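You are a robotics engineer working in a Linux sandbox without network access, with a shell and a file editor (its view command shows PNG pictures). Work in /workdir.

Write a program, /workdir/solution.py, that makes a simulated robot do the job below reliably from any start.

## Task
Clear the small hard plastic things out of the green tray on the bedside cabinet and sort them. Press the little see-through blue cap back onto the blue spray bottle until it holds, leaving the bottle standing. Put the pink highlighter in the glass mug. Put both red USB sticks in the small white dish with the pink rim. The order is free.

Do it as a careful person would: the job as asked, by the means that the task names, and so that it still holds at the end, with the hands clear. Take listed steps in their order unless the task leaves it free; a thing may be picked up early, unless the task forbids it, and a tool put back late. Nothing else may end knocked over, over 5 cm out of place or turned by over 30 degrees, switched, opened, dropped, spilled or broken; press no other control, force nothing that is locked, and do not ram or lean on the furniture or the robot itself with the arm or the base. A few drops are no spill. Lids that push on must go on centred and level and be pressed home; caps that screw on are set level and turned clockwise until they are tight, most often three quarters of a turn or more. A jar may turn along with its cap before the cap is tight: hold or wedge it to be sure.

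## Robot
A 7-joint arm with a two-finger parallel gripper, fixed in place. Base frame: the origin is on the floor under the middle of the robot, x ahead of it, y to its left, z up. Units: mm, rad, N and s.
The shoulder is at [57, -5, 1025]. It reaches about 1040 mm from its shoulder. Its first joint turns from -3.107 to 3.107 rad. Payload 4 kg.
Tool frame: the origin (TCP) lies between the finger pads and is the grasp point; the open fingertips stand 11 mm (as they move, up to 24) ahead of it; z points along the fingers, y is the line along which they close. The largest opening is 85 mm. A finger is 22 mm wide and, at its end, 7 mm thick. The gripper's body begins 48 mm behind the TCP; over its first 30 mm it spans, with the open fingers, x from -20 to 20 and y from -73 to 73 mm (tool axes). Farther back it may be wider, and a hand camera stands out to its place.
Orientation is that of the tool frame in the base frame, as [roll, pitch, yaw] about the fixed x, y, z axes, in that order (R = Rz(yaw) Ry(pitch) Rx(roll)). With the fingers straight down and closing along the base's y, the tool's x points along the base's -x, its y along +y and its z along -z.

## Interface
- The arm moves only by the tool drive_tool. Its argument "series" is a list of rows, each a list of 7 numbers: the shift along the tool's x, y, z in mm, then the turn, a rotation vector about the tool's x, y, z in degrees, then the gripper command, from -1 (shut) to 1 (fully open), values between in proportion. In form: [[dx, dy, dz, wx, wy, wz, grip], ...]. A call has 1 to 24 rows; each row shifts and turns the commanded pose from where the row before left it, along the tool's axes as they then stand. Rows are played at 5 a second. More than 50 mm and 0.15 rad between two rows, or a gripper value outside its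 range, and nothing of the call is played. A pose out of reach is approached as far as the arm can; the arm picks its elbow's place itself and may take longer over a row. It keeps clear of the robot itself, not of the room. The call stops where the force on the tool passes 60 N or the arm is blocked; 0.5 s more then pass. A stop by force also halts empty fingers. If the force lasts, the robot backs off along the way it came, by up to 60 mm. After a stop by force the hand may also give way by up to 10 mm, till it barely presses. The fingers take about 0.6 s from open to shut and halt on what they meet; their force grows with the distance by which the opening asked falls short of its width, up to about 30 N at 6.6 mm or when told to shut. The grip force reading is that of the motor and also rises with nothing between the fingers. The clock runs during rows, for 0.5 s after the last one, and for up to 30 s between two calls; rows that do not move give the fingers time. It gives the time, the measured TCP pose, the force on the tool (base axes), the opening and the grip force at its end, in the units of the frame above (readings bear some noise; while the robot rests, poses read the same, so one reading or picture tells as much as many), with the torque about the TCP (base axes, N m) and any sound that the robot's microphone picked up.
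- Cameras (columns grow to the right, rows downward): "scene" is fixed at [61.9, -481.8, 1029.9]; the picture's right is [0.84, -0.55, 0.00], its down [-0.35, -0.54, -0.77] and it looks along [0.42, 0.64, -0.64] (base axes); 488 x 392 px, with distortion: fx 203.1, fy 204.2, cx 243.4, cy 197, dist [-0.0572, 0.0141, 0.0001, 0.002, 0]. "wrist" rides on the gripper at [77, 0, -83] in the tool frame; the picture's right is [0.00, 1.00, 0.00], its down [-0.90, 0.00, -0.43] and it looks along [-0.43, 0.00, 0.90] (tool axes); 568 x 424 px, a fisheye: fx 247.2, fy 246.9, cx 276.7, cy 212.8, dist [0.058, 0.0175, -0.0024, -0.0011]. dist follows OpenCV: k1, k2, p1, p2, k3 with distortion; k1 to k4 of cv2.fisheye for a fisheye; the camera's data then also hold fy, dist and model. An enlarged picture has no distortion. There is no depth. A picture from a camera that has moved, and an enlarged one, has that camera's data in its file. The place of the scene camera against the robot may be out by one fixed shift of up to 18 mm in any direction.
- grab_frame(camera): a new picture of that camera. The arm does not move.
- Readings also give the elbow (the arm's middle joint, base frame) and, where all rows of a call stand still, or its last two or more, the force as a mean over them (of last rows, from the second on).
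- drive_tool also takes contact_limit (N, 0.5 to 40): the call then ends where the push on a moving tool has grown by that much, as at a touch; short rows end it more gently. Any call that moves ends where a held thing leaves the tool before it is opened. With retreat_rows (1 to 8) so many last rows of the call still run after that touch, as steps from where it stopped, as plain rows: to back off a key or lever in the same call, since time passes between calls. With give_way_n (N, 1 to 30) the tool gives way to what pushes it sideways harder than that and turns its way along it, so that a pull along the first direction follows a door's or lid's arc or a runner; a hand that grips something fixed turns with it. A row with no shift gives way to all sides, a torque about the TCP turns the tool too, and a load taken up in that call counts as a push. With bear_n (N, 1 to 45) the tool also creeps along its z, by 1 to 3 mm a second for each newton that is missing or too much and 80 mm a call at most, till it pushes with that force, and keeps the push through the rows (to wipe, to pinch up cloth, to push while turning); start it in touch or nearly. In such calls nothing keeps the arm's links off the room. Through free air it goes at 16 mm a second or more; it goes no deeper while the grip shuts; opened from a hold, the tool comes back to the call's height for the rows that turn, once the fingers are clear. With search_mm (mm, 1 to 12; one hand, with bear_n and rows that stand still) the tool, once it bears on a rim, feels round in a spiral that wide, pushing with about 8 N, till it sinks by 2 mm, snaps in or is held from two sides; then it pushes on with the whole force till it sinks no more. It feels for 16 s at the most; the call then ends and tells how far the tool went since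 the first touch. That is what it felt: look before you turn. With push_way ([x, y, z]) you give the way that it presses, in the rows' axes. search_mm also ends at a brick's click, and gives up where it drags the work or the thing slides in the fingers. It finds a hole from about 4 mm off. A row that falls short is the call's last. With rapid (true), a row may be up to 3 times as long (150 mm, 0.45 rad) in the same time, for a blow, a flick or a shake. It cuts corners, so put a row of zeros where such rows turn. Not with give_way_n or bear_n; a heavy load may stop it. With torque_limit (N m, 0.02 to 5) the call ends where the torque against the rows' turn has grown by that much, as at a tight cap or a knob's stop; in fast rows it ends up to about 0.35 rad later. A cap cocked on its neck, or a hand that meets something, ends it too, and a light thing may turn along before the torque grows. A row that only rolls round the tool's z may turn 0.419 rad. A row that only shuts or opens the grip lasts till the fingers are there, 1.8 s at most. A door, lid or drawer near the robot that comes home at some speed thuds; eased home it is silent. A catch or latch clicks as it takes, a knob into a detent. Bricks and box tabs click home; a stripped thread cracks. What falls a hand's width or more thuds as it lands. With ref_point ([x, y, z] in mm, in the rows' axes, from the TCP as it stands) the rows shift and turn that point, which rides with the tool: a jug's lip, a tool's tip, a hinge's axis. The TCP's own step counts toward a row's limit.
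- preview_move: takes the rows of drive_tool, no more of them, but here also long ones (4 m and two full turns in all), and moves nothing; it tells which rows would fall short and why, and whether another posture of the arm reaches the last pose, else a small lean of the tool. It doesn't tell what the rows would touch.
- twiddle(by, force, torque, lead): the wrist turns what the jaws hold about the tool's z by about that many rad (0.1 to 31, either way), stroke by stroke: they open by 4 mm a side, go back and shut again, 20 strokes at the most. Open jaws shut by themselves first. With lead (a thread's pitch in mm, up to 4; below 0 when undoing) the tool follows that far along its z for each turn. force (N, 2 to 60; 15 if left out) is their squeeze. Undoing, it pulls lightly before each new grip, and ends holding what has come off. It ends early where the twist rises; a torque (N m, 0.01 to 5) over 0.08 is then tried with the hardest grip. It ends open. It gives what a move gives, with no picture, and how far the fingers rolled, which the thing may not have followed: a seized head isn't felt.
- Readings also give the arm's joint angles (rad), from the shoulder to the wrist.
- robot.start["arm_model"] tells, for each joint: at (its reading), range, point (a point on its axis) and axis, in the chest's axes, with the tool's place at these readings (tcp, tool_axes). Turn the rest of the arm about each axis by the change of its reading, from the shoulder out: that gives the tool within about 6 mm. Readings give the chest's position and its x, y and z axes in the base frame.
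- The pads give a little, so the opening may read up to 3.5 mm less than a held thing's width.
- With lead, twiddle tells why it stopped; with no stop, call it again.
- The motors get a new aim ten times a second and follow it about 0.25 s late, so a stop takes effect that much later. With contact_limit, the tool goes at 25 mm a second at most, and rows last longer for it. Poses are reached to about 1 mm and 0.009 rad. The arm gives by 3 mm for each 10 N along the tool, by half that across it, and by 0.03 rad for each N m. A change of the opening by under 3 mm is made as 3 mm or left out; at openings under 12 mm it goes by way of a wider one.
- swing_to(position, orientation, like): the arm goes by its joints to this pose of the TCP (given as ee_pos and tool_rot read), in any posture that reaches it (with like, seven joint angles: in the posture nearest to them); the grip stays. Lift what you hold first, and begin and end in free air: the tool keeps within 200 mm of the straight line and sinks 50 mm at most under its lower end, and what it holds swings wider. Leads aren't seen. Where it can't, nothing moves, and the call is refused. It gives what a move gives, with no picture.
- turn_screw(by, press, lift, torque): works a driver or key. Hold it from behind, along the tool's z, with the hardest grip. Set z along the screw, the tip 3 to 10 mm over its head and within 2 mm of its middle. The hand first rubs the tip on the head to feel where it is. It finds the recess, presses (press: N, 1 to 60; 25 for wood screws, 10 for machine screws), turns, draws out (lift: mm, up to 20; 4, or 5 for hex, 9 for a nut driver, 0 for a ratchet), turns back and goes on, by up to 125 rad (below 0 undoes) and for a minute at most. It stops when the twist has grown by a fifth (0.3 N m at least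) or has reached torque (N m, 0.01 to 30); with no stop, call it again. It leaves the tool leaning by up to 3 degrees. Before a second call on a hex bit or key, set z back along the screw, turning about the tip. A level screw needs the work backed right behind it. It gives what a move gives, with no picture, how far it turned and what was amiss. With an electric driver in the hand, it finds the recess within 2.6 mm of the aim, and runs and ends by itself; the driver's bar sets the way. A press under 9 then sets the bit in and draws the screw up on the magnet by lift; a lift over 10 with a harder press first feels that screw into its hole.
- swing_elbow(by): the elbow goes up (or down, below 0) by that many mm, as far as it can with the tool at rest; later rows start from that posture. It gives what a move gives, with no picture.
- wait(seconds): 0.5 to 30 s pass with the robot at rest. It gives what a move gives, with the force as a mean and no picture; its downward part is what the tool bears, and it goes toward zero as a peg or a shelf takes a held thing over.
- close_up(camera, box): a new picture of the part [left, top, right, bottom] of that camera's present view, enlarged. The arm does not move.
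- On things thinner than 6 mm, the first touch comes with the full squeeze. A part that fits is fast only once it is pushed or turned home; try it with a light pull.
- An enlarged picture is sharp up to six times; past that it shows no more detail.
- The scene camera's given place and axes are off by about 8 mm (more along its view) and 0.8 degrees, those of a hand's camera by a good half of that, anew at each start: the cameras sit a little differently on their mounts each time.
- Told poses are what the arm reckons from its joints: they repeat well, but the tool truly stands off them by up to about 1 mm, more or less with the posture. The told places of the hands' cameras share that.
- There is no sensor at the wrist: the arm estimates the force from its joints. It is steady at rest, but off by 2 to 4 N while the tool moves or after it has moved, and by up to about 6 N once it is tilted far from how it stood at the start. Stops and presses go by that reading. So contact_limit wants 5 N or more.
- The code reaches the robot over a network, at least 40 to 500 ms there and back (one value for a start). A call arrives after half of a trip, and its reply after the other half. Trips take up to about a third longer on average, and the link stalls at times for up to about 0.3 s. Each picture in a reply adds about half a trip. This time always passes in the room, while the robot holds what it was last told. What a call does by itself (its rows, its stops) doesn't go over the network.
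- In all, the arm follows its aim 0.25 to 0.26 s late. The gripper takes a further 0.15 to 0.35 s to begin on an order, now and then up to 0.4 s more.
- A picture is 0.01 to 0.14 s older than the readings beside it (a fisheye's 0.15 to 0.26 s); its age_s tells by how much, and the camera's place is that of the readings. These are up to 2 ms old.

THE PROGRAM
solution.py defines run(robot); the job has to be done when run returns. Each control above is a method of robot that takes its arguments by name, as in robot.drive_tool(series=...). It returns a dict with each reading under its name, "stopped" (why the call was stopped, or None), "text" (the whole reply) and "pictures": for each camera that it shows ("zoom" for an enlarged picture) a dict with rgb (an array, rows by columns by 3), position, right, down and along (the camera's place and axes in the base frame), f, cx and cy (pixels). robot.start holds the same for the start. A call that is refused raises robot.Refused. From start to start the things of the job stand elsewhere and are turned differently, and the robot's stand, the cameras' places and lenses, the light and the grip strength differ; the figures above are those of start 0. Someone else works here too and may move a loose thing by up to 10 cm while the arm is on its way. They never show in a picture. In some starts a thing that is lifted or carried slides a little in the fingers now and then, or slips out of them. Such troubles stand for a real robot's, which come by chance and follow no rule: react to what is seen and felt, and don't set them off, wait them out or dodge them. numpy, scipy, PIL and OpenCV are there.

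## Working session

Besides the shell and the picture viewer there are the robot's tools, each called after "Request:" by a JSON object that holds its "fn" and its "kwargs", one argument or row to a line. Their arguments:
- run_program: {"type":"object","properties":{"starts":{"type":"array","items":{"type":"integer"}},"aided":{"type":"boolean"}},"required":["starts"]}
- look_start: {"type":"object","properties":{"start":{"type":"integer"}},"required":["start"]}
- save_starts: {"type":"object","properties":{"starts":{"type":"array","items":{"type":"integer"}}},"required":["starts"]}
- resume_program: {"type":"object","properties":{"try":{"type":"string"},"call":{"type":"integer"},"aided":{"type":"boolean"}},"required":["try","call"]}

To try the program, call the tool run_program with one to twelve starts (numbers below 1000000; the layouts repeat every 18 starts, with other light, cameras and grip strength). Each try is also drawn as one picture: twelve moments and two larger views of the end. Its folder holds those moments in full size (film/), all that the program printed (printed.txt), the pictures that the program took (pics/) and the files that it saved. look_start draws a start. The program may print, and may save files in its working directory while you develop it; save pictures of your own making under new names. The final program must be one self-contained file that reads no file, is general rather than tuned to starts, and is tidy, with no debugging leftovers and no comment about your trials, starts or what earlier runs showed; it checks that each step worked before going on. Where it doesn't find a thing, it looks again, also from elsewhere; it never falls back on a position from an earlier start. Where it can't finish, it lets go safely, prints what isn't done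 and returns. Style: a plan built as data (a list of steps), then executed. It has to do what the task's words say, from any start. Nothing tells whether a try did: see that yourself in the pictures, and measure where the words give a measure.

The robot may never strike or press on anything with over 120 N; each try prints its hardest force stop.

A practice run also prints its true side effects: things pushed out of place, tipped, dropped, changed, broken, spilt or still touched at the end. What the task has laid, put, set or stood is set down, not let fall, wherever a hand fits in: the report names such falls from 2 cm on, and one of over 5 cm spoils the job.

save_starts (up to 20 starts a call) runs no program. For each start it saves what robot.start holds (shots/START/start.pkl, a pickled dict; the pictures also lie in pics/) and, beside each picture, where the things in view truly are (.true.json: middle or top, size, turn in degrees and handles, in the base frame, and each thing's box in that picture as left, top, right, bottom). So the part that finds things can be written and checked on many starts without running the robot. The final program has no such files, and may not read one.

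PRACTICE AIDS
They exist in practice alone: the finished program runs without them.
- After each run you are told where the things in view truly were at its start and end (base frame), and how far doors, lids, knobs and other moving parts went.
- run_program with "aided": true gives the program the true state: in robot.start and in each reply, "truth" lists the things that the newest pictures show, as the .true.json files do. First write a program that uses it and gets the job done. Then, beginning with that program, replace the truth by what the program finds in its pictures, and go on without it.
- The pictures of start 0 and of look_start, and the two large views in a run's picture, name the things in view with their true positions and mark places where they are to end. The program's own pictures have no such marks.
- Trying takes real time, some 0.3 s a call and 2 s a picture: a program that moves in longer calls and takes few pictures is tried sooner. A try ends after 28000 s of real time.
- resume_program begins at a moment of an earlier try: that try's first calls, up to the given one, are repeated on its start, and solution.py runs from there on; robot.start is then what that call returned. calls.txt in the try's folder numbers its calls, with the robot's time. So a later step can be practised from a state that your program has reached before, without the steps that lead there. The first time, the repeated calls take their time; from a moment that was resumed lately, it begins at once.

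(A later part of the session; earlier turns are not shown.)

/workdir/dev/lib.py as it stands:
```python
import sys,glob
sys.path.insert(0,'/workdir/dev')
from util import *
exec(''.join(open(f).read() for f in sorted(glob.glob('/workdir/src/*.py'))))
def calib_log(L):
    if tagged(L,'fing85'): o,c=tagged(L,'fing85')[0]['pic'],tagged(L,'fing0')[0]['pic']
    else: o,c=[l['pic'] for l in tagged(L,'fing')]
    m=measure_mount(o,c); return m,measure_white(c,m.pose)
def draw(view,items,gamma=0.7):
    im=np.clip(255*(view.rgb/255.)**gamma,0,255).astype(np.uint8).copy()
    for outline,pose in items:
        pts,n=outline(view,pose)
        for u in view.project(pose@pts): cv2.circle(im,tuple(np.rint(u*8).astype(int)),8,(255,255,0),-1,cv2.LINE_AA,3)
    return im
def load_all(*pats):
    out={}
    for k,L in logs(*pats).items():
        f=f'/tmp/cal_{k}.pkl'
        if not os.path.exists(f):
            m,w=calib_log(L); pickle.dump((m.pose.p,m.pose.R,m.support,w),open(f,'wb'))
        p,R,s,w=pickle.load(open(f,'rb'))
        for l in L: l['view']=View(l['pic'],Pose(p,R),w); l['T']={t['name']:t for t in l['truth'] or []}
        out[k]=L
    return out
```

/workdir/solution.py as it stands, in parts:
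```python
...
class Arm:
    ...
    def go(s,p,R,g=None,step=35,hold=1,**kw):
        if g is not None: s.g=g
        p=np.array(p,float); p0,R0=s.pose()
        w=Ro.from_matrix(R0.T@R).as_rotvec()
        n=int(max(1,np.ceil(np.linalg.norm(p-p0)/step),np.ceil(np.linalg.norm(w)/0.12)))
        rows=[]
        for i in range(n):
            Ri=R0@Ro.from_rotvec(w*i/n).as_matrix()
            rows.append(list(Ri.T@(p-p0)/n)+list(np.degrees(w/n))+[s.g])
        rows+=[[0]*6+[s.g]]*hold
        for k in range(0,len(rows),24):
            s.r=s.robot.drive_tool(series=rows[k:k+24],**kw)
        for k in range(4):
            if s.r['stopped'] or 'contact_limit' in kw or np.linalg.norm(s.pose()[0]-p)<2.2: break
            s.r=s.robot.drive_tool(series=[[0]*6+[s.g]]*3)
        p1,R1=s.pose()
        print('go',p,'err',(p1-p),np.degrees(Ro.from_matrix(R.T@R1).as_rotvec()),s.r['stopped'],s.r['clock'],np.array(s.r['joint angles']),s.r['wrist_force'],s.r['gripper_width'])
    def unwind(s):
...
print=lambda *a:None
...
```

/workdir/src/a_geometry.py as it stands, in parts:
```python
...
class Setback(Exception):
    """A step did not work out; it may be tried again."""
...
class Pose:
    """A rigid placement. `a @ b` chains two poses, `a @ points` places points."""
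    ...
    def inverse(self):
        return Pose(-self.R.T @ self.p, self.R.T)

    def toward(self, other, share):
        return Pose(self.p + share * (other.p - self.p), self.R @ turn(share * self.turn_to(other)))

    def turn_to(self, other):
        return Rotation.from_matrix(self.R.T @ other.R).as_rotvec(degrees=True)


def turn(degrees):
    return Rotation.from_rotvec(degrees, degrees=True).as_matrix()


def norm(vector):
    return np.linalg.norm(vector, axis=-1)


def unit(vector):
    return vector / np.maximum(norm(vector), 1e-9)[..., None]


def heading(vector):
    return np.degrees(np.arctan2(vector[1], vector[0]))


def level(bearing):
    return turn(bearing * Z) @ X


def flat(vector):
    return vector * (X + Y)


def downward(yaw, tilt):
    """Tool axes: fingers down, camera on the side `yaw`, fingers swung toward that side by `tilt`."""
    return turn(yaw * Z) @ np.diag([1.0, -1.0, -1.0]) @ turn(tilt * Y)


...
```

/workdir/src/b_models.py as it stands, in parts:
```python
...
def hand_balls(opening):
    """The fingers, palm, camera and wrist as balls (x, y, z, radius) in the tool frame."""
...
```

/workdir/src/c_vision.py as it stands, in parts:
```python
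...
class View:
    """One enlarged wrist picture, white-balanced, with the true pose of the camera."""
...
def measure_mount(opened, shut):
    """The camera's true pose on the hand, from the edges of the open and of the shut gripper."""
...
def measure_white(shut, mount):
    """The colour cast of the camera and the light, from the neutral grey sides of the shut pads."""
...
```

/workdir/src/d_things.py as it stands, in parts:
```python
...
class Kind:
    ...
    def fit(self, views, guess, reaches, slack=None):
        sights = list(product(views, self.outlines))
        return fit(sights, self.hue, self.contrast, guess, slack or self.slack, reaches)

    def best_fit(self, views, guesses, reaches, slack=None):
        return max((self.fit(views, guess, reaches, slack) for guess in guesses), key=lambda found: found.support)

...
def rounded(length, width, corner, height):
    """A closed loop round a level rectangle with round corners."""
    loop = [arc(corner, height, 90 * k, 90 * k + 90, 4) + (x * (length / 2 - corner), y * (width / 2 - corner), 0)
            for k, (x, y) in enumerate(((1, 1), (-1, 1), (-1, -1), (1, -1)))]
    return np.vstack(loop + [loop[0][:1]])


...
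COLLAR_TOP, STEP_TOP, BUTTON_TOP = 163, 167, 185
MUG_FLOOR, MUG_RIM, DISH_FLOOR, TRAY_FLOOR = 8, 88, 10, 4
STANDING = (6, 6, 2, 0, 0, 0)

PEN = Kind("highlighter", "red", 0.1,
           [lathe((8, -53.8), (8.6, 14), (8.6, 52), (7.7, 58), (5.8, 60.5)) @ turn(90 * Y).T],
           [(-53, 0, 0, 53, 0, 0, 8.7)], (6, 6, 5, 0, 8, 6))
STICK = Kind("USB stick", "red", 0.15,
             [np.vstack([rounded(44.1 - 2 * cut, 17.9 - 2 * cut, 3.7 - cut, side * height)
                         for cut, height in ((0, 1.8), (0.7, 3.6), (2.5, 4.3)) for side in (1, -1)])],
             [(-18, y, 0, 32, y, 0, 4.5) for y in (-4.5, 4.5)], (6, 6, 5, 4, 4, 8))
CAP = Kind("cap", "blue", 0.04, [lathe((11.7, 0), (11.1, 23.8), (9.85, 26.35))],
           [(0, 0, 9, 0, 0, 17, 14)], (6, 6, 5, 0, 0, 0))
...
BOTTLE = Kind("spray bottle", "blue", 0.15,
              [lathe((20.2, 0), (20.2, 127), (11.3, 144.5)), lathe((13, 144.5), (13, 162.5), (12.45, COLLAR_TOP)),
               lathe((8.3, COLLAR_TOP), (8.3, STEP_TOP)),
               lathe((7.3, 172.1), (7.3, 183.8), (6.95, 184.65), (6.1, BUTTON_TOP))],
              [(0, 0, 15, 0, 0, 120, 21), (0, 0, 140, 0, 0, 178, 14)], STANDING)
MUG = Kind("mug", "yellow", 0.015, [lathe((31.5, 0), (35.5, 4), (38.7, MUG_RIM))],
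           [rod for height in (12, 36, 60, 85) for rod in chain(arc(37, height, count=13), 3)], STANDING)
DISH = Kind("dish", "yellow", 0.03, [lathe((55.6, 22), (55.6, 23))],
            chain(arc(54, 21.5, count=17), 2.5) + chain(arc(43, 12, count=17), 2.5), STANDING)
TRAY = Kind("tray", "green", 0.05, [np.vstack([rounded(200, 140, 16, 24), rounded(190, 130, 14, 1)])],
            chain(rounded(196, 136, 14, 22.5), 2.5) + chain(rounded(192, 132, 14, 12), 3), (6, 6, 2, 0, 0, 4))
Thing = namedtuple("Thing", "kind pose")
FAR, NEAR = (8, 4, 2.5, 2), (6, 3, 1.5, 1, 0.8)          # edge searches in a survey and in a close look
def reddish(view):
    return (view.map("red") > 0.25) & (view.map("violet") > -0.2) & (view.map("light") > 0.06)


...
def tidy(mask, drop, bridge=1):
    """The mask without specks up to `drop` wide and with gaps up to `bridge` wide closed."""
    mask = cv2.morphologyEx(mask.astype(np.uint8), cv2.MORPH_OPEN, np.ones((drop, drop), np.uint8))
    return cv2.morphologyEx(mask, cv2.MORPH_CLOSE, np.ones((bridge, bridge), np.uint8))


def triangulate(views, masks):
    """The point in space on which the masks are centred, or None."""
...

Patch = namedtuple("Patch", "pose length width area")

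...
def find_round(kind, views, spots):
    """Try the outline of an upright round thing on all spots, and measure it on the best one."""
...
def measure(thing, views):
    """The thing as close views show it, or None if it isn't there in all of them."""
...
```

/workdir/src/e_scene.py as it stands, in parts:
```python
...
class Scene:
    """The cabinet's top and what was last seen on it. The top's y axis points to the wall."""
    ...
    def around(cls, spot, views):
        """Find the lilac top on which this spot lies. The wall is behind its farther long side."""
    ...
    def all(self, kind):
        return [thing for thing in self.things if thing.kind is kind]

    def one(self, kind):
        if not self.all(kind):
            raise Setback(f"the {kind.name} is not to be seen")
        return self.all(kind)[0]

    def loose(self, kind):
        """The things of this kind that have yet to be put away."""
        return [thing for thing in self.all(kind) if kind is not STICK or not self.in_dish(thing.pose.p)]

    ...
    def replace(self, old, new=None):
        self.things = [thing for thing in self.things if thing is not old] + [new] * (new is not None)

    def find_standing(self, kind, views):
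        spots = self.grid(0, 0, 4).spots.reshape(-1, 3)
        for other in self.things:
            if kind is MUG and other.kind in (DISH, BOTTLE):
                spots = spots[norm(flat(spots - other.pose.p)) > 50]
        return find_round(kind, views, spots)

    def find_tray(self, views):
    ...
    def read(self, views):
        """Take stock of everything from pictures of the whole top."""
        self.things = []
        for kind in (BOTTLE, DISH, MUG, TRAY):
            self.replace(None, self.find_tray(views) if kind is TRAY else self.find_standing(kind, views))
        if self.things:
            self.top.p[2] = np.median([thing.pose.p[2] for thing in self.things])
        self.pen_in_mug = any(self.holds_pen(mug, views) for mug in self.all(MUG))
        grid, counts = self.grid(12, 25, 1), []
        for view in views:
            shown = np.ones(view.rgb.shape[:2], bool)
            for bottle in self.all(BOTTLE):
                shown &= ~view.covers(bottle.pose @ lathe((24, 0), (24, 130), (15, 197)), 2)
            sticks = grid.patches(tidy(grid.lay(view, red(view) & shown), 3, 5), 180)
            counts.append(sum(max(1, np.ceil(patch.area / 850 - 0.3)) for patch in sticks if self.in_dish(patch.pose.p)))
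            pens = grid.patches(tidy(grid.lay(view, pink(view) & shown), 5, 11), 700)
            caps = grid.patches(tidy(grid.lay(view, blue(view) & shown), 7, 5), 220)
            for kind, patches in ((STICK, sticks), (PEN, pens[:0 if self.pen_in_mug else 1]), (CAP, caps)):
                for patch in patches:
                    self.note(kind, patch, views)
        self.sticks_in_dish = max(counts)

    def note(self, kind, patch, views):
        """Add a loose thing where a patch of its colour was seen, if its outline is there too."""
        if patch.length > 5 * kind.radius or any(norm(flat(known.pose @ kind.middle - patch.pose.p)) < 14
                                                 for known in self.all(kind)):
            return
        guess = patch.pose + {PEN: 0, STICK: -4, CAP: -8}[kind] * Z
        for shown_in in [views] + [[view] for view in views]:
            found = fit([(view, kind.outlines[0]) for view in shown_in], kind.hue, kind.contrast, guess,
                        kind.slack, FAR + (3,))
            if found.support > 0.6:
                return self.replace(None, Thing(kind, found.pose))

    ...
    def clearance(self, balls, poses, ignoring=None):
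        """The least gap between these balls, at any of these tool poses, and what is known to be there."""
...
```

```bash
cd /workdir; python3 - <<'E'
s=open('src/e_scene.py').read()
s=s.replace('''        return find_round(kind, views, spots)
''','''        return next(filter(None, (find_round(kind, some, spots) for some in together_then_singly(views))), None)
''')
s=s.replace('''        for shown_in in [views] + [[view] for view in views]:
            found = fit([(view, kind.outlines[0]) for view in shown_in], kind.hue, kind.contrast, guess,
                        kind.slack, FAR + (3,))
''','''        for some in together_then_singly(views):
            found = fit([(view, kind.outlines[0]) for view in some], kind.hue, kind.contrast, guess,
                        (6, 6, 0, 0, 0, 8), FAR + (5,))
''')
s=s.replace('''        if self.things:
            self.top.p[2] = np.median([thing.pose.p[2] for thing in self.things])
''','''        if self.things:
            self.top.p[2] = np.median([thing.pose.p[2] for thing in self.things])
''')
open('src/e_scene.py','w').write(s)
s=open('src/d_things.py').read()
s=s.replace('''Patch = namedtuple''','''def together_then_singly(views):
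    """All views, then each by itself, for a thing that may be hidden in one of them."""
    return [views] + [[view] for view in views if len(views) > 1]


Patch = namedtuple''')
s=s.replace('''rounded(200, 140, 16, 24), rounded(190, 130, 14, 1)''','''rounded(201, 141, 16, 25), rounded(198, 138, 14, 1)''')
s=s.replace("STANDING = (6, 6, 2, 0, 0, 0)","STANDING = (6, 6, 1, 0, 0, 0)")
open('src/d_things.py','w').write(s)
E
cat > src/f_arm.py <<'E'
# ---------------------------------------------------------------- the arm

class Arm:
    """Moves, grips and takes pictures. `held` is the thing in the fingers, posed in the tool frame."""

    def __init__(self, robot):
        self.robot, self.reply = robot, robot.start
        self.opening, self.held = FULLY_OPEN, None
        self.mount, self.white = CAMERA, (1, 1, 1)
        self.lens = robot.start["pictures"]["wrist"]
        model = robot.start["arm_model"]
        shoulder, elbow, wrist = np.array(model["point"])[1::2]
        self.shoulder = robot.start["chest position"] + shoulder
        self.span = norm(elbow - shoulder) + norm(wrist - elbow)
        self.hand_length = norm(model["tcp"] - wrist)

    @property
    def pose(self):
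        return Pose(self.reply["ee_pos"], Rotation.from_euler("xyz", self.reply["tool_rot"]).as_matrix())

    def winding(self, pose):
        """How far the last joint is turned from its stop at this pose: 0 to 360."""
        return (heading(pose.R[:, 1]) - 90 - heading(pose @ (-self.hand_length * Z))) % 360

    def reaches(self, pose):
        wrist = pose @ (-self.hand_length * Z)
        return 300 < norm(wrist - self.shoulder) < self.span - 12 and 16 < self.winding(pose) < 335

    def play(self, steps, **options):
        rows = [[*map(float, step), 2 * self.opening / FULLY_OPEN - 1] for step in steps]
        for first in range(0, len(rows), 24):
            self.reply = self.robot.drive_tool(series=rows[first:first + 24], **options)
            if self.reply["stopped"]:
                break
        if self.held and self.reply["gripper_width"] < 5:
            name, self.held = self.held.kind.name, None
            raise Setback(f"the {name} slipped out of the fingers")

    def rest(self, rows=2, **options):
        self.play(np.zeros((rows, 6)), **options)

    def steps(self, goals, pace):
        """Rows that lead through the goals, easing in and out of each leg."""
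        poses = [self.pose]
        for goal in goals:
            start = poses[-1]
            count = int(np.ceil(1.5 * max(norm(goal.p - start.p) / pace, norm(start.turn_to(goal)) / 8, 1e-6)))
            poses += [start.toward(goal, s * s * (3 - 2 * s)) for s in np.arange(1, count + 1) / count]
        return [np.append(a.inverse() @ b.p, a.turn_to(b)) for a, b in zip(poses, poses[1:])]

    def move(self, *goals, within=1.5, pace=45):
        """Move through free air and come to rest at the last goal."""
        goal = goals[-1]
        for _ in range(4):
            self.play(self.steps(goals, pace) + [np.zeros(6)] * 2)
            miss, askew = norm(goal.p - self.pose.p), norm(self.pose.turn_to(goal))
            if self.reply["stopped"] or miss > 25 or (miss < within and askew < 0.5 + within / 2):
                break
            goals = [goal]
        if miss > 4 or askew > 4:
            raise Setback("the arm did not get where it was sent")

    def touch(self, goal, force, pace=6):
        """Move gently toward the goal. Tells whether something was touched on the way."""
        self.play(self.steps([goal], pace) + [np.zeros(6)], contact_limit=force)
        return bool(self.reply["stopped"])

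    def swing(self, goal):
        """Go by the joints, into a posture with the elbow up."""
        like = [np.radians(heading(goal.p)), 0.6, 0, 1.9, 0, 0.6, np.radians(self.winding(goal) - 180)]
        angles = Rotation.from_matrix(goal.R).as_euler("xyz")
        self.reply = self.robot.swing_to(position=goal.p.tolist(), orientation=angles.tolist(), like=like)
        self.rest()

    def open(self, opening):
        self.held = None
        if opening != self.opening:
            self.opening = opening
            self.rest()

    def picture(self, point, radius):
        """An enlarged wrist picture of the ball of this radius round this point."""
        local = (self.pose @ self.mount).inverse() @ point
        angle = np.arctan2(norm(local[:2]), local[2])
        centre = (self.lens["cx"], self.lens["cy"]) + self.lens["f"] * angle * unit(local[:2])
        half = int(np.clip(self.lens["f"] * np.arctan(radius / norm(local)), 47, 205))
        x, y = np.clip(centre, half, np.array(self.lens["rgb"].shape[1::-1]) - half - 1).astype(int).tolist()
        return self.robot.close_up(camera="wrist", box=[x - half, y - half, x + half, y + half])["pictures"]["zoom"]

    def look(self, point, radius):
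        return View(self.picture(point, radius), self.mount, self.white)

    def calibrate(self):
        """Measure the camera's mount and colour cast. Tells whether the gripper showed well enough."""
        self.open(0)
        shut = self.picture(self.pose @ (11, 0, 3), 32)
        self.open(FULLY_OPEN)
        mount = measure_mount(self.picture(self.pose @ (11, 0, -15), 58), shut)
        if mount.support > 0.7:
            self.mount, self.white = mount.pose, measure_white(shut, mount.pose)
        return mount.support > 0.7


E
cat > src/g_worker.py <<'E'
# ---------------------------------------------------------------- looking, picking and carrying

Grasp = namedtuple("Grasp", "pose opening")
GRIP_WIDTHS = {PEN: (12, 19), STICK: (6.5, 21), CAP: (20, 25.5)}
HOVER, LIFT, OVERVIEW = 65, 45, 320


def slant(axis):
    """How far a direction in the tool frame leans from the fingers' way toward the camera's side."""
    return np.degrees(np.arctan2(axis[0], axis[2]))


def grasps(thing, front):
    """Ways to take a thing, as (cost, grasp); the most suitable ones cost nothing."""
    kind, pose = thing

    def grasp(point, bottom, yaw, tilt, lean, opening):
        axes = turn(lean * level(yaw)) @ downward(yaw, tilt)
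        corners = box((-11, -opening / 2 - 6, TIP), (11, opening / 2 + 6, TIP)) @ axes.T
        return Grasp(Pose(flat(point - TIP * axes[:, 2]) + (bottom - corners[:, 2].min()) * Z, axes), opening)

    if kind is CAP:
        for swing, tilt, opening in product(range(-180, 180, 15), (-15, -24), (44, 33)):
            yield (abs(swing) / 30 + abs(tilt + 15) / 4 + (44 - opening) / 6,
                   grasp(pose.p, pose.p[2] + 5.5, front + swing, tilt, 0, opening))
        return
    width = 17 if kind is PEN or abs(pose.R[2, 2]) > 0.7 else 9
    depth = {PEN: 6.5, STICK: 3 if width > 9 else 6}[kind]
    shifts, tilts = {PEN: ((33, 27, 39, 20), (35, 28, 42)), STICK: ((-3, 3, 9, -9), (12, 22, 2, -12, 32))}[kind]
    for end, shift, tilt, lean, gap in product((1, -1), shifts, tilts, (0, -8, 8), (14, 8)):
        along = end * pose.R[:, 0]
        point = pose.p - shift * (along if kind is PEN else pose.R[:, 0])
        yield ((end < 0) + abs(shift - shifts[0]) / 6 + abs(tilt - tilts[0]) / 7 + abs(lean) / 2 + (14 - gap) / 4,
               grasp(point, point[2] - depth, heading(along), tilt, lean, width + gap))


class Worker:
    """The arm together with what it knows of the scene."""

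    def __init__(self, robot):
        self.arm, self.scene, self.taken_from = Arm(robot), None, None

    def find_cabinet(self):
        """Look round for the red and pink things, then from above them for the top that they are on."""
        arm, calibrated = self.arm, False
        for bearing in (0, 25, -25, 50, -50):
            axes = downward(bearing + 212, -12)
            ahead, aside = level(bearing), level(bearing + 90)
            station = Pose(arm.shoulder + 380 * ahead - 200 * Z, axes)
            arm.swing(station + -60 * aside)
            calibrated = calibrated or arm.calibrate()
            views = []
            for side in (-60, 60):
                arm.move(station + side * aside)
                views.append(arm.look(arm.pose @ (-20, 0, 300), 380))
            spot = triangulate(views, [tidy(reddish(view), 2) for view in views])
            if spot is None or not 400 < norm(spot - arm.shoulder) < 1100:
                continue
            spot, views = spot - 11 * Z, []
            for side in (0, 120):
                arm.move(Pose(spot + OVERVIEW * Z - 60 * ahead + side * aside, axes))
                calibrated = calibrated or arm.calibrate()
                views.append(arm.look(arm.pose @ (-20, 0, 300), 380))
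            self.scene = Scene.around(spot, views)
            if self.scene and calibrated:
                return
        raise Setback("the cabinet with the things on it is not to be seen")

    def survey(self, enough):
        """Look over the whole top, and again from other places till `enough(scene)` holds."""
        scene = self.scene
        for places in (((60, 10), (-60, 10)), ((-140, 50), (120, 50)), ((110, -70), (-110, -70))):
            views = []
            for x, y in places:
                station = Pose(scene.top @ (x, y, OVERVIEW), downward(scene.front + 5, -10))
                if self.arm.reaches(station):
                    self.travel(station)
                    if not self.arm.held:
                        self.arm.open(FULLY_OPEN)
                    views.append(self.arm.look(scene.top @ (0, 20, 30), scene.length * 0.72))
            if len(views) > 1:
                scene.read(views)
                if enough(scene):
                    return

    def balls(self, opening=None):
        """The room that the hand takes with what it holds."""
        held = self.arm.held
        if not held:
            return hand_balls(self.arm.opening if opening is None else opening)
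        load = held.kind.balls()
        load[:, :3] = held.pose @ load[:, :3]
        return np.vstack([hand_balls(opening or self.arm.reply["gripper_width"]), load])

    def travel(self, goal, **options):
        """Rise, cross as low as is clear, and come down to the goal."""
        arm, here, balls = self.arm, self.arm.pose, self.balls()
        wound = arm.winding(goal) - arm.winding(here)
        for rise in range(0, 400, 30):
            height = max(here.p[2], goal.p[2]) + rise
            route = [pose + (height - pose.p[2]) * Z for pose in (here, goal)]
            if abs(wound) > 130:
                yaw = heading(here.R[:, 1]) + 90 + wound / 2
                route.insert(1, Pose((route[0].p + route[1].p) / 2, downward(yaw, 0)))
            way = [a.toward(b, share) for a, b in zip(route, route[1:]) for share in np.linspace(0, 1, 25)]
            at_ends = self.scene.clearance(balls, route[::len(route) - 1])
            if self.scene.clearance(balls, way) > min(15, max(at_ends - 2, 4)) or height > self.scene.top.p[2] + OVERVIEW - 30:
                break
        legs = [pose for pose in route if min(norm(pose.p - here.p), norm(pose.p - goal.p)) > 8 or pose not in route[::len(route) - 1]]
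        arm.move(*legs, goal, **options)

    def choose(self, options, what, ignoring=None, wanted=5):
        """Of (cost, grasp) options, the best that the arm can reach and come down to without touching."""
        best, best_cost = None, np.inf
        for cost, option in sorted(options, key=lambda pair: pair[0]):
            if cost < best_cost and self.arm.reaches(option.pose) and self.arm.reaches(option.pose + HOVER * Z):
                way_down = [option.pose + height * Z for height in (0, 6, 14, 25, 40, HOVER)]
                gap = self.scene.clearance(self.balls(option.opening), way_down, ignoring)
                cost += 10 * max(1 - gap / wanted, 0)
                if gap > -1.5 and cost < best_cost:
                    best, best_cost = option, cost
        if best is None:
            raise Setback(f"there is no room for the hand at the {what}")
        return best

    def inspect(self, thing, station, focus=None, spread=(45, 0)):
        """Measure a thing from beside the station and from the station, and note where it is now."""
        kind, pose = thing
        point, radius = focus or (pose @ kind.middle, kind.radius + 25)
        across = max((station.R[:, 1], -station.R[:, 1]), key=lambda way: (
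            self.arm.reaches(station + spread[0] * way),
            min(self.scene.clearance(self.balls(), [station + spread[0] * way]), 20),
            way @ (self.arm.pose.p - station.p)))
        views = []
        for offset in spread:
            self.travel(station + offset * across)
            views.append(self.arm.look(point, radius))
        seen = measure(thing, views)
        self.scene.replace(thing, seen)
        return seen, views

    def pick(self, kind):
        """Take up the loose thing of this kind that is easiest to get at, and see how it is held."""
        arm, scene, thing, grasp = self.arm, self.scene, None, None
        choices = [(thing, list(grasps(thing, scene.front))) for thing in scene.loose(kind)]
        if not choices:
            raise Setback(f"no {kind.name} is to be seen")
        for thing, options in choices:
            try:
                grasp = self.choose(options, kind.name, thing)
                break
            except Setback:
                if thing is choices[-1][0]:
                    raise
        for _ in range(4):
            arm.open(grasp.opening)
            thing, _ = self.inspect(thing, grasp.pose + HOVER * Z)
            if thing is None:
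                raise Setback(f"the {kind.name} is no longer where it was")
            options = [(cost + min(norm(arm.pose.turn_to(option.pose)) / 10, 1.5), option)
                       for cost, option in grasps(thing, scene.front)]
            grasp = self.choose(options, kind.name, thing)
            if norm(flat(grasp.pose.p - arm.pose.p)) < 16 and norm(arm.pose.turn_to(grasp.pose)) < 9:
                break
        else:
            raise Setback(f"the {kind.name} cannot be measured well")
        arm.open(grasp.opening)
        arm.move(grasp.pose + 30 * Z, within=0.8)
        if arm.touch(grasp.pose, 8):
            if arm.pose.p[2] > grasp.pose.p[2] + 4:
                raise Setback(f"the fingers met something above the {kind.name}")
            arm.move(arm.pose + 1.5 * Z, within=3)
        arm.open(0)
        if not GRIP_WIDTHS[kind][0] < arm.reply["gripper_width"] < GRIP_WIDTHS[kind][1]:
            arm.open(grasp.opening)
            raise Setback(f"the fingers did not close on the {kind.name}")
        self.taken_from = Grasp(arm.pose, grasp.opening)
        scene.replace(thing)
        in_tool = arm.pose.inverse() @ thing.pose
        arm.held = Thing(kind, in_tool + -(in_tool @ kind.middle)[1] * Y)
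        arm.move(arm.pose + LIFT * Z, within=3, pace=20)
        self.check_hold()

    def check_hold(self, views=None):
        """Measure how the held thing lies in the fingers; it may have slid or swung. Tells by how much."""
        arm, (kind, before) = self.arm, self.arm.held
        view = views[-1] if views else arm.look(arm.pose @ (before @ kind.middle), kind.radius + 15)
        slack = (4, 4, 4, 6, 6, 0) if kind is CAP else (6, 3, 6, 6, 6, 6)
        found = kind.fit([view], view.tool @ before, NEAR[1:] + (0.5,) * (kind is CAP), slack)
        if found.support < 0.6:
            pivot, down = Pose((0, 0, TIP - 7)), view.tool.R.T @ -Z
            guesses = [view.tool @ (pivot @ Pose(axes=turn(swing * Y)) @ pivot.inverse() @ before + slide * down)
                       for swing in (0, -10, 10, -22, 22, -36, 36, -50) for slide in (0, 6, 12)]
            found = kind.best_fit([view], guesses, NEAR + (0.5,) * (kind is CAP), slack)
        if found.support < 0.3:
            raise Setback(f"the {kind.name} cannot be made out in the fingers")
        arm.held = Thing(kind, view.tool.inverse() @ found.pose)
        return norm(arm.held.pose @ kind.points - before @ kind.points).max()

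    def follow(self, kind):
        """The standing thing of this kind; it is looked for anew if it was not where it had been."""
        if not self.scene.all(kind):
            view = self.arm.look(self.arm.pose @ (-20, 0, 300), 380)
            self.scene.replace(None, self.scene.find_standing(kind, [view]))
        if not self.scene.all(kind):
            self.survey(lambda scene: scene.all(kind))
        return self.scene.one(kind)

    def withdraw(self):
        """Set a held thing back down where it was taken from, and lift the hand clear."""
        arm = self.arm
        if arm.held:
            place, opening = self.taken_from
            self.travel(place + LIFT * Z)
            arm.touch(place, 6)
            arm.open(opening)
        arm.move(arm.pose + max(self.scene.top.p[2] + 130 - arm.pose.p[2], 40) * Z, within=3)


E
cat > src/h_skills.py <<'E'
# ---------------------------------------------------------------- putting things away

def stand_in_mug(worker):
    """Lower the held highlighter into the mug till it touches the bottom, and let it lean."""
    arm, scene = worker.arm, worker.scene
    for _ in range(5):
        mug, pen = worker.follow(MUG), arm.held.pose
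        along = pen.R[:, 0] * np.sign(pen.R[:, 0] @ (pen.p - (TIP - 7) * Z))
        tip, tilt = pen.p + 60 * along, np.clip(15 - slant(along), -45, 0)
        options = []
        for swing in range(-90, 180, 15):
            axes = downward(scene.front + swing, tilt)
            bottom = mug.pose.p + MUG_FLOOR * Z + 40 * flat(axes @ along)
            options.append((abs(swing) / 30, Grasp(Pose(bottom - axes @ tip, axes), 30)))
        goal = worker.choose(options, MUG.name, mug, wanted=12).pose
        above = goal + (MUG_RIM + 18) * Z
        seen, _ = worker.inspect(mug, above, (mug.pose @ (0, 0, 55), 90))
        if seen and max(worker.check_hold(), norm(seen.pose.p - mug.pose.p)) < 8:
            break
    else:
        raise Setback("the highlighter could not be brought over the mug")
    shift = seen.pose.p - mug.pose.p + goal.R @ (tip - arm.held.pose @ (pen.inverse() @ tip))
    goal, above = goal + shift, above + flat(shift)
    arm.move(above)
    if not arm.touch(goal + -12 * Z, 5, pace=7) or arm.pose.p[2] > goal.p[2] + 22:
        arm.move(above, within=3)
        raise Setback("the highlighter did not come to stand on the mug's bottom")
    arm.open(30)
    arm.move(arm.pose + (20 * Z - 70 * arm.pose.R[:, 2]), within=3)


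def lay_in_dish(worker):
    """Set the held USB stick down in the dish, to one side, which leaves room for the other."""
    arm, scene = worker.arm, worker.scene
    for _ in range(5):
        dish, stick = worker.follow(DISH), arm.held.pose
        ends = stick @ box((-22, -9, -4.5), (36, 9, 4.5))
        tilt = np.clip(90 - slant(stick.R[:, 0] * np.sign(stick.R[0, 0])), -20, 35)
        opening = arm.reply["gripper_width"] + 7
        options = []
        for swing, side in product(range(-180, 180, 15), (14, -14, 18, -18)):
            axes = downward(heading(arm.pose.R[:, 0]) + swing, tilt)
            lowest = min((ends @ axes.T)[:, 2].min(), (box((-11, -9, TIP), (11, 9, TIP)) @ axes.T)[:, 2].min())
            middle = dish.pose.p + side * axes[:, 1] - flat(axes @ ends.mean(axis=0))
            for height in (2, 9):
                options.append((abs(swing) / 45 + abs(side) / 4 + height / 2,
                                Grasp(Pose(middle + (DISH_FLOOR + height - lowest) * Z, axes), opening)))
        goal = worker.choose(options, DISH.name, dish, wanted=3).pose
        seen, _ = worker.inspect(dish, goal + 40 * Z, (dish.pose @ DISH.middle, 80), spread=(30, 0))
        if seen and max(worker.check_hold(), norm(seen.pose.p - dish.pose.p)) < 8:
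            break
    else:
        raise Setback("the USB stick could not be brought over the dish")
    goal = goal + (seen.pose.p - dish.pose.p)
    arm.move(goal + 25 * Z)
    if arm.touch(goal, 5, pace=4) and arm.pose.p[2] > goal.p[2] + 14:
        arm.move(goal + 40 * Z, within=3)
        raise Setback("the USB stick met something above the dish")
    arm.open(opening)
    arm.move(arm.pose + 70 * Z, within=3)


def press_on_bottle(worker):
    """Centre the held cap over the spray button, lower it onto its seat and press till it snaps."""
    arm, scene = worker.arm, worker.scene

    def rim_at(height):
        """The tool pose that has the cap upright on the bottle's axis with its rim at this height."""
        axes = downward(yaw, -slant(-arm.held.pose.R[:, 2]))
        return Pose(bottle.pose.p + height * Z - axes @ arm.held.pose.p, axes)

    for _ in range(5):
        before = bottle = worker.follow(BOTTLE)
        options = []
        for yaw in scene.front + np.arange(-90, 180, 10):
            options.append((abs(yaw - scene.front) / 20, Grasp(rim_at(COLLAR_TOP), 40)))
        yaw = heading(worker.choose(options, BOTTLE.name, bottle, wanted=15).pose.R[:, 0])
        bottle, _ = worker.inspect(bottle, rim_at(BUTTON_TOP + 22), (bottle.pose @ (0, 0, 165), 36), spread=(25, -25))
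        if bottle and max(worker.check_hold(), norm(bottle.pose.p - before.pose.p)) < 8:
            break
    else:
        raise Setback("the cap could not be brought over the bottle")
    arm.move(rim_at(BUTTON_TOP + 12), rim_at(BUTTON_TOP + 2), within=0.3)
    for offset in [0 * X] + [0.8 * level(yaw + 60 * k) for k in (0, 3, 1, 4, 2, 5)]:
        arm.move(rim_at(STEP_TOP + 2) + offset, within=0.25, pace=4)
        arm.touch(rim_at(COLLAR_TOP - 4) + offset, 9, pace=1.5)
        snapped = "snap" in arm.reply["text"]
        if not snapped:
            arm.rest(8, bear_n=12, push_way=(arm.pose.R.T @ -Z).tolist())
            snapped = "snap" in arm.reply["text"]
        if snapped:
            break
    else:
        arm.move(rim_at(BUTTON_TOP + 15), pace=8)
        raise Setback("the cap did not snap on")
    arm.move(rim_at(COLLAR_TOP + 0.5), within=3)
    arm.open(40)
    arm.move(arm.pose + 50 * Z, within=3)
    scene.cap_on_bottle = True


# ---------------------------------------------------------------- the plan

Step = namedtuple("Step", "goal take place put done")

PLAN = [
    Step("the highlighter is in the mug", PEN, MUG, stand_in_mug, lambda scene: scene.pen_in_mug),
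    Step("one USB stick is in the dish", STICK, DISH, lay_in_dish, lambda scene: scene.sticks_in_dish >= 1),
    Step("both USB sticks are in the dish", STICK, DISH, lay_in_dish,
         lambda scene: scene.sticks_in_dish >= 2 and not scene.loose(STICK)),
    Step("the cap is fast on the bottle", CAP, BOTTLE, press_on_bottle,
         lambda scene: scene.cap_on_bottle and scene.all(BOTTLE)),
]
TRIES = 6


def carry_out(step, worker):
    """Try a step till a fresh survey shows it done, or the tries are used up."""
    def ready(scene):
        return step.done(scene) or (scene.loose(step.take) and scene.all(step.place))

    for _ in range(TRIES):
        if not ready(worker.scene):
            worker.survey(ready)
        if step.done(worker.scene) or not ready(worker.scene):
            return
        try:
            worker.pick(step.take)
            step.put(worker)
        except (Setback, worker.arm.robot.Refused) as trouble:
            print(f"Setback: {trouble}.")
            worker.withdraw()
        worker.survey(ready)


def run(robot):
    worker = Worker(robot)
    try:
        worker.find_cabinet()
        for step in PLAN:
            carry_out(step, worker)
    except (Setback, robot.Refused) as trouble:
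        print(f"Stopped: {trouble}.")
    left = [step.goal for step in PLAN if not (worker.scene and step.done(worker.scene))]
    print("Not achieved: " + "; ".join(left) + "." if left else "All done.")
E
cat > dev/hook.py <<'E'


# ======== development recorder (not part of the final program)
import pickle as _pk, traceback as _tb
np.set_printoptions(precision=1, suppress=True, linewidth=200)
_LOG = []; _ST = {'truth': {}, 'robot': None}
_NM = {'highlighter': 'highlighter', 'USB stick': 'usb stick', 'cap': 'spray cap', 'spray bottle': 'blue spray bottle', 'mug': 'glass mug', 'dish': 'trinket dish', 'tray': 'small tray'}
def _terr(kind, pose):
    ts = [t for t in _ST['truth'] or [] if t['name'] == _NM[kind.name]]
    if not ts: return None
    c = pose @ {'highlighter': (0, 0, 0), 'USB stick': (7, 0, 0), 'cap': (0, 0, 13), 'spray bottle': (0, 0, 83.5), 'mug': (0, 0, 44), 'dish': (0, 0, 12), 'tray': (0, 0, 12.5)}[kind.name]
    return min((c - np.array(t['centre']) + (19.5 * level(t['yaw']) if kind is MUG else 0) for t in ts), key=norm)
def _note(*a):
    line = ' '.join(str(x) for x in a); _LOG.append(dict(tag='note', text=line)); _F.write(f"[{_ST.get('n',0)}] {line}\n"); _F.flush()
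class _Rec:
    def __init__(s, r): s.r = r; s.start = r.start; s.Refused = r.Refused; s.last = r.start
    def __getattr__(s, name):
        f = getattr(s.r, name)
        def g(**kw):
            out = f(**kw); _ST['n'] = _ST.get('n', 0) + 1
            if name == 'close_up':
                _ST['truth'] = out.get('truth')
                _LOG.append(dict(tag='pic', n=_ST['n'], pic=out['pictures']['zoom'], truth=out.get('truth'), r={k: v for k, v in s.last.items() if k != 'pictures'}, stack=[fr.name for fr in _tb.extract_stack()][-7:-1]))
            else:
                s.last = out; _LOG.append(dict(tag='move', n=_ST['n'], name=name, kw=kw, r={k: v for k, v in out.items() if k != 'pictures'}))
                heard = [l for l in out['text'].split('\n') if l.startswith('heard')]
                if out['stopped'] or heard or 'bear_n' in kw: _note('   ', name, {k: v for k, v in kw.items() if k in ('contact_limit', 'bear_n')}, str(out['stopped'])[:45], heard, np.array(out['ee_pos']), np.array(out['wrist_force']), out['gripper_width'])
            return out
        return g
def _wrap(cls, name, after):
    old = getattr(cls, name)
    def new(self, *a, **k):
        try: out = old(self, *a, **k)
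        except Setback as e:
            _note('SETBACK in', name, e); raise
        after(self, a, out); return out
    setattr(cls, name, new)
_wrap(Arm, 'calibrate', lambda s, a, o: (_note('mount', o, (CAMERA.inverse() @ s.mount).p), _LOG.append(dict(tag='mount', p=s.mount.p, R=s.mount.R, white=s.white))))
_wrap(Scene, 'read', lambda s, a, o: _note('read top %.1f' % s.top.p[2], s.pen_in_mug, s.sticks_in_dish, *[f"{t.kind.name[:4]}{_terr(t.kind, t.pose) if _ST['truth'] else t.pose.p}" for t in s.things]))
_wrap(Worker, 'inspect', lambda s, a, o: _note('inspect', a[0].kind.name, o[0] and (o[0].pose.p, _terr(*o[0]), 'yaw %.1f' % heading(o[0].pose.R[:, 0]), o[0].pose.R[2].round(2).tolist(), ['%.2f' % o[0].kind.fit([v], o[0].pose, (1,), (0,) * 6).support for v in o[1]])))
_wrap(Worker, 'check_hold', lambda s, a, o: _note('hold', s.arm.held.kind.name, 'moved %.1f' % o, s.arm.held.pose.p, 'slant %.1f' % slant(-s.arm.held.pose.R[:, 2] if s.arm.held.kind is CAP else s.arm.held.pose.R[:, 0]), _terr(s.arm.held.kind, s.arm.pose @ s.arm.held.pose), s.arm.reply['gripper_width']))
_wrap(Worker, 'choose', lambda s, a, o: _note('choose', a[1], o.pose.p, 'yaw %.0f tilt %.0f' % (heading(o.pose.R[:, 1]) + 90, np.degrees(np.arcsin(o.pose.R[2, 0]))), 'open %.0f' % o.opening, 'gap %.1f' % s.scene.clearance(s.balls(o.opening), [o.pose], a[2] if len(a) > 2 else None)))
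_wrap(Arm, 'move', lambda s, a, o: None)
_run = run
def run(robot):
    global _F
    _F = open('notes.txt', 'w')
    try: _run(_Rec(robot))
    finally: _pk.dump(_LOG, open('log.pkl', 'wb'))
E
cat > dev/build.sh <<'E'
#!/bin/bash
cd /workdir; cat src/*.py > /tmp/final.py; python3 -c "exec(open('/tmp/final.py').read())" || exit 1
if [ "$1" = final ]; then cp /tmp/final.py solution.py; else cat /tmp/final.py dev/hook.py > solution.py; fi; wc -l solution.py
E
chmod +x dev/build.sh; dev/build.sh;  python3 /tmp/t.py 2>&1 | cut -c1-300 | head -8
```

```text
1128 solution.py
010_start1 spot z 484 top 472.3 front -135.0 False 0 spra[ 2.2  3.9 -2. ] dish[0.6 1.8 0.2] mug[0.6 2.2 1.1] tray[1.7 1.8 1. ] USB [2.  0.7 0.3] USB [1.3 0.6 0.3] high[ 5.8 -3.3  0.3] cap[1.4 1.5 0.3] 1.9s
010_start10 spot z 484 top 471.5 front -135.0 False 0 spra[ 1.7  2.2 -3. ] dish[-0.5 -0.1 -0.3] mug[-0.2  0.2  0.4] tray[-0.2  0.4 -0.3] USB [ 0.8 -0.8 -0.5] USB [ 1.2 -1.  -0.5] high[ 5.3 -5.1 -0.5] cap[ 0.7 -0.1 -0.5] cap[124.1   3.4  -0.5] 1.9s
010_start11 spot z 483 top 472.3 front -134.4 False 0 spra[ 2.7  2.9 -2.9] dish[1.9 0.9 0.3] mug[1.6 1.9 0.3] tray[1.8 1.2 1.3] USB [ 1.7 -0.3  0.3] USB [ 2.1 -0.4  0.3] high[ 6.4 -5.8  0.3] cap[1.8 0.4 0.3] 1.9s
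010_start12 spot z 484 top 472.4 front -135.0 False 0 spra[ 1.9  1.1 -2.2] dish[ 0.8 -0.3  0.9] mug[1.2 0.7 0.3] tray[1.6 0.1 0.9] USB [ 1.9 -1.3  0.4] USB [ 1.4 -1.3  0.4] high[ 5.8 -6.5  0.4] cap[ 1.5 -1.7  0.4] 1.7s
010_start17 spot z 485 top 471.0 front -135.0 False 0 spra[-2.  -1.8 -0.8] dish[-1.9 -1.7  0.3] mug[-1.4 -1.8 -0.9] tray[-1.7 -0.5 -0.6] USB [-1.3 -1.8 -1. ] USB [-1.9 -1.8 -1. ] high[ 3.6 -6.9 -1. ] cap[-1.9 -0.8 -1. ] 1.7s
010_start2 spot z 485 top 472.6 front -134.4 False 0 spra[ 0.5  2.  -1. ] dish[-0.3  0.8  1.9] mug[-0.5  2.   2.1] tray[ 0.5  2.4 -0.2] USB [-0.4  1.2  0.6] USB [0.3 1.4 0.6] high[ 5.3 -4.1  0.6] cap[0.  2.5 0.6] 1.7s
010_start3 spot z 486 top 472.3 front -135.0 False 0 spra[-0.9  0.4 -0.4] dish[-0.6  0.1  0.4] mug[-1.1  1.1  0.8] tray[0.  0.1 0.6] USB [-0.6 -0.1  0.3] USB [-0.  -0.1  0.3] high[ 4.  -4.9  0.3] cap[-0.4 -0.1  0.3] 1.8s
010_start4 spot z 486 top 472.8 front -135.0 False 0 spra[ 0.5 -0.  -0.2] dish[0.1 0.3 3.5] mug[0.4 0.8 0.9] tray[0.3 1.1 1.1] USB [ 0.6 -0.   0.8] USB [ 0.1 -0.3  0.8] high[ 4.5 -5.2  0.8] cap[-0.4 -0.3  0.8] 1.8s
```

Request:
{"fn": "run_program", "kwargs": {
  "starts": [0],
  "aided": true
}}

```text
start 0: the program ran to its end; ended at 272 s after 159 calls; force stops 0; side effects: none; picture: runs/012_start0/film.png
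truly, at the start (base frame, mm): blue spray bottle middle [745.0, 245.0, 555.0], turned 55.0 degrees; highlighter middle [732.0, -95.0, 484.0], turned -45.0 degrees; glass mug middle [798.0, 176.0, 516.0], turned 45.0 degrees; usb stick middle [728.0, -134.0, 480.0], turned -45.0 degrees; trinket dish middle [536.0, 99.0, 484.0], turned -11.0 degrees; usb stick middle [755.0, -79.0, 480.0], turned -45.0 degrees; small tray middle [750.0, -113.0, 484.0], turned -45.0 degrees
truly, at the end (base frame, mm): blue spray bottle middle [745.0, 245.0, 555.0], turned 55.0 degrees; highlighter middle [795.0, 173.0, 536.0], turned -136.0 degrees; glass mug middle [798.0, 176.0, 516.0], turned 45.0 degrees; usb stick middle [526.0, 90.0, 493.0], turned -44.0 degrees; trinket dish middle [536.0, 99.0, 484.0], turned -11.0 degrees; usb stick middle [530.0, 91.0, 484.0], turned -40.0 degrees; spray cap middle [745.0, 245.0, 649.0], turned -30.0 degrees; blue spray button middle [745.0, 245.0, 650.0], slid to -0.0 (shut 0.0, open 5.0); lotion pump middle [708.0, 286.0, 613.0], slid to -0.0 (shut 0.0, open 6.0); bedside charging cable middle [753.0, 55.0, 474.0]; bedside wide usb plug middle [683.0, 198.0, 486.0], turned -155.0 degrees; lotion pump bottle middle [709.0, 285.0, 537.0], turned -115.0 degrees; hair tie middle [893.0, 53.0, 532.0]; bedside charger middle [664.0, 239.0, 485.0], turned -155.0 degrees; wipes lid middle [914.0, 34.0, 528.0], turned to -0.0 degrees (shut 0.0, open 150.0); clipper lever middle [842.0, 16.0, 480.0], turned to -0.0 degrees (shut 0.0, open 40.0)
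truly, parts that move: blue spray button slides from 0 (shut) to 5 (open) mm: -0 at the start, -0 to -0 on the way, -0 at the end; lotion pump slides from 0 (shut) to 6 (open) mm: -0 at the start, -0 to -0 on the way, -0 at the end; clipper lever turns from 0 (shut) to 40 (open) degrees: -0 at the start, -0 to -0 on the way, -0 at the end; wipes lid turns from 0 (shut) to 150 (open) degrees: -0 at the start, -0 to -0 on the way, -0 at the end; upper inner bedside drawer slides from 0 (shut) to 226 (open) mm: 0 at the start, 0 to 0 on the way, 0 at the end
Not achieved: both USB sticks are in the dish.
```

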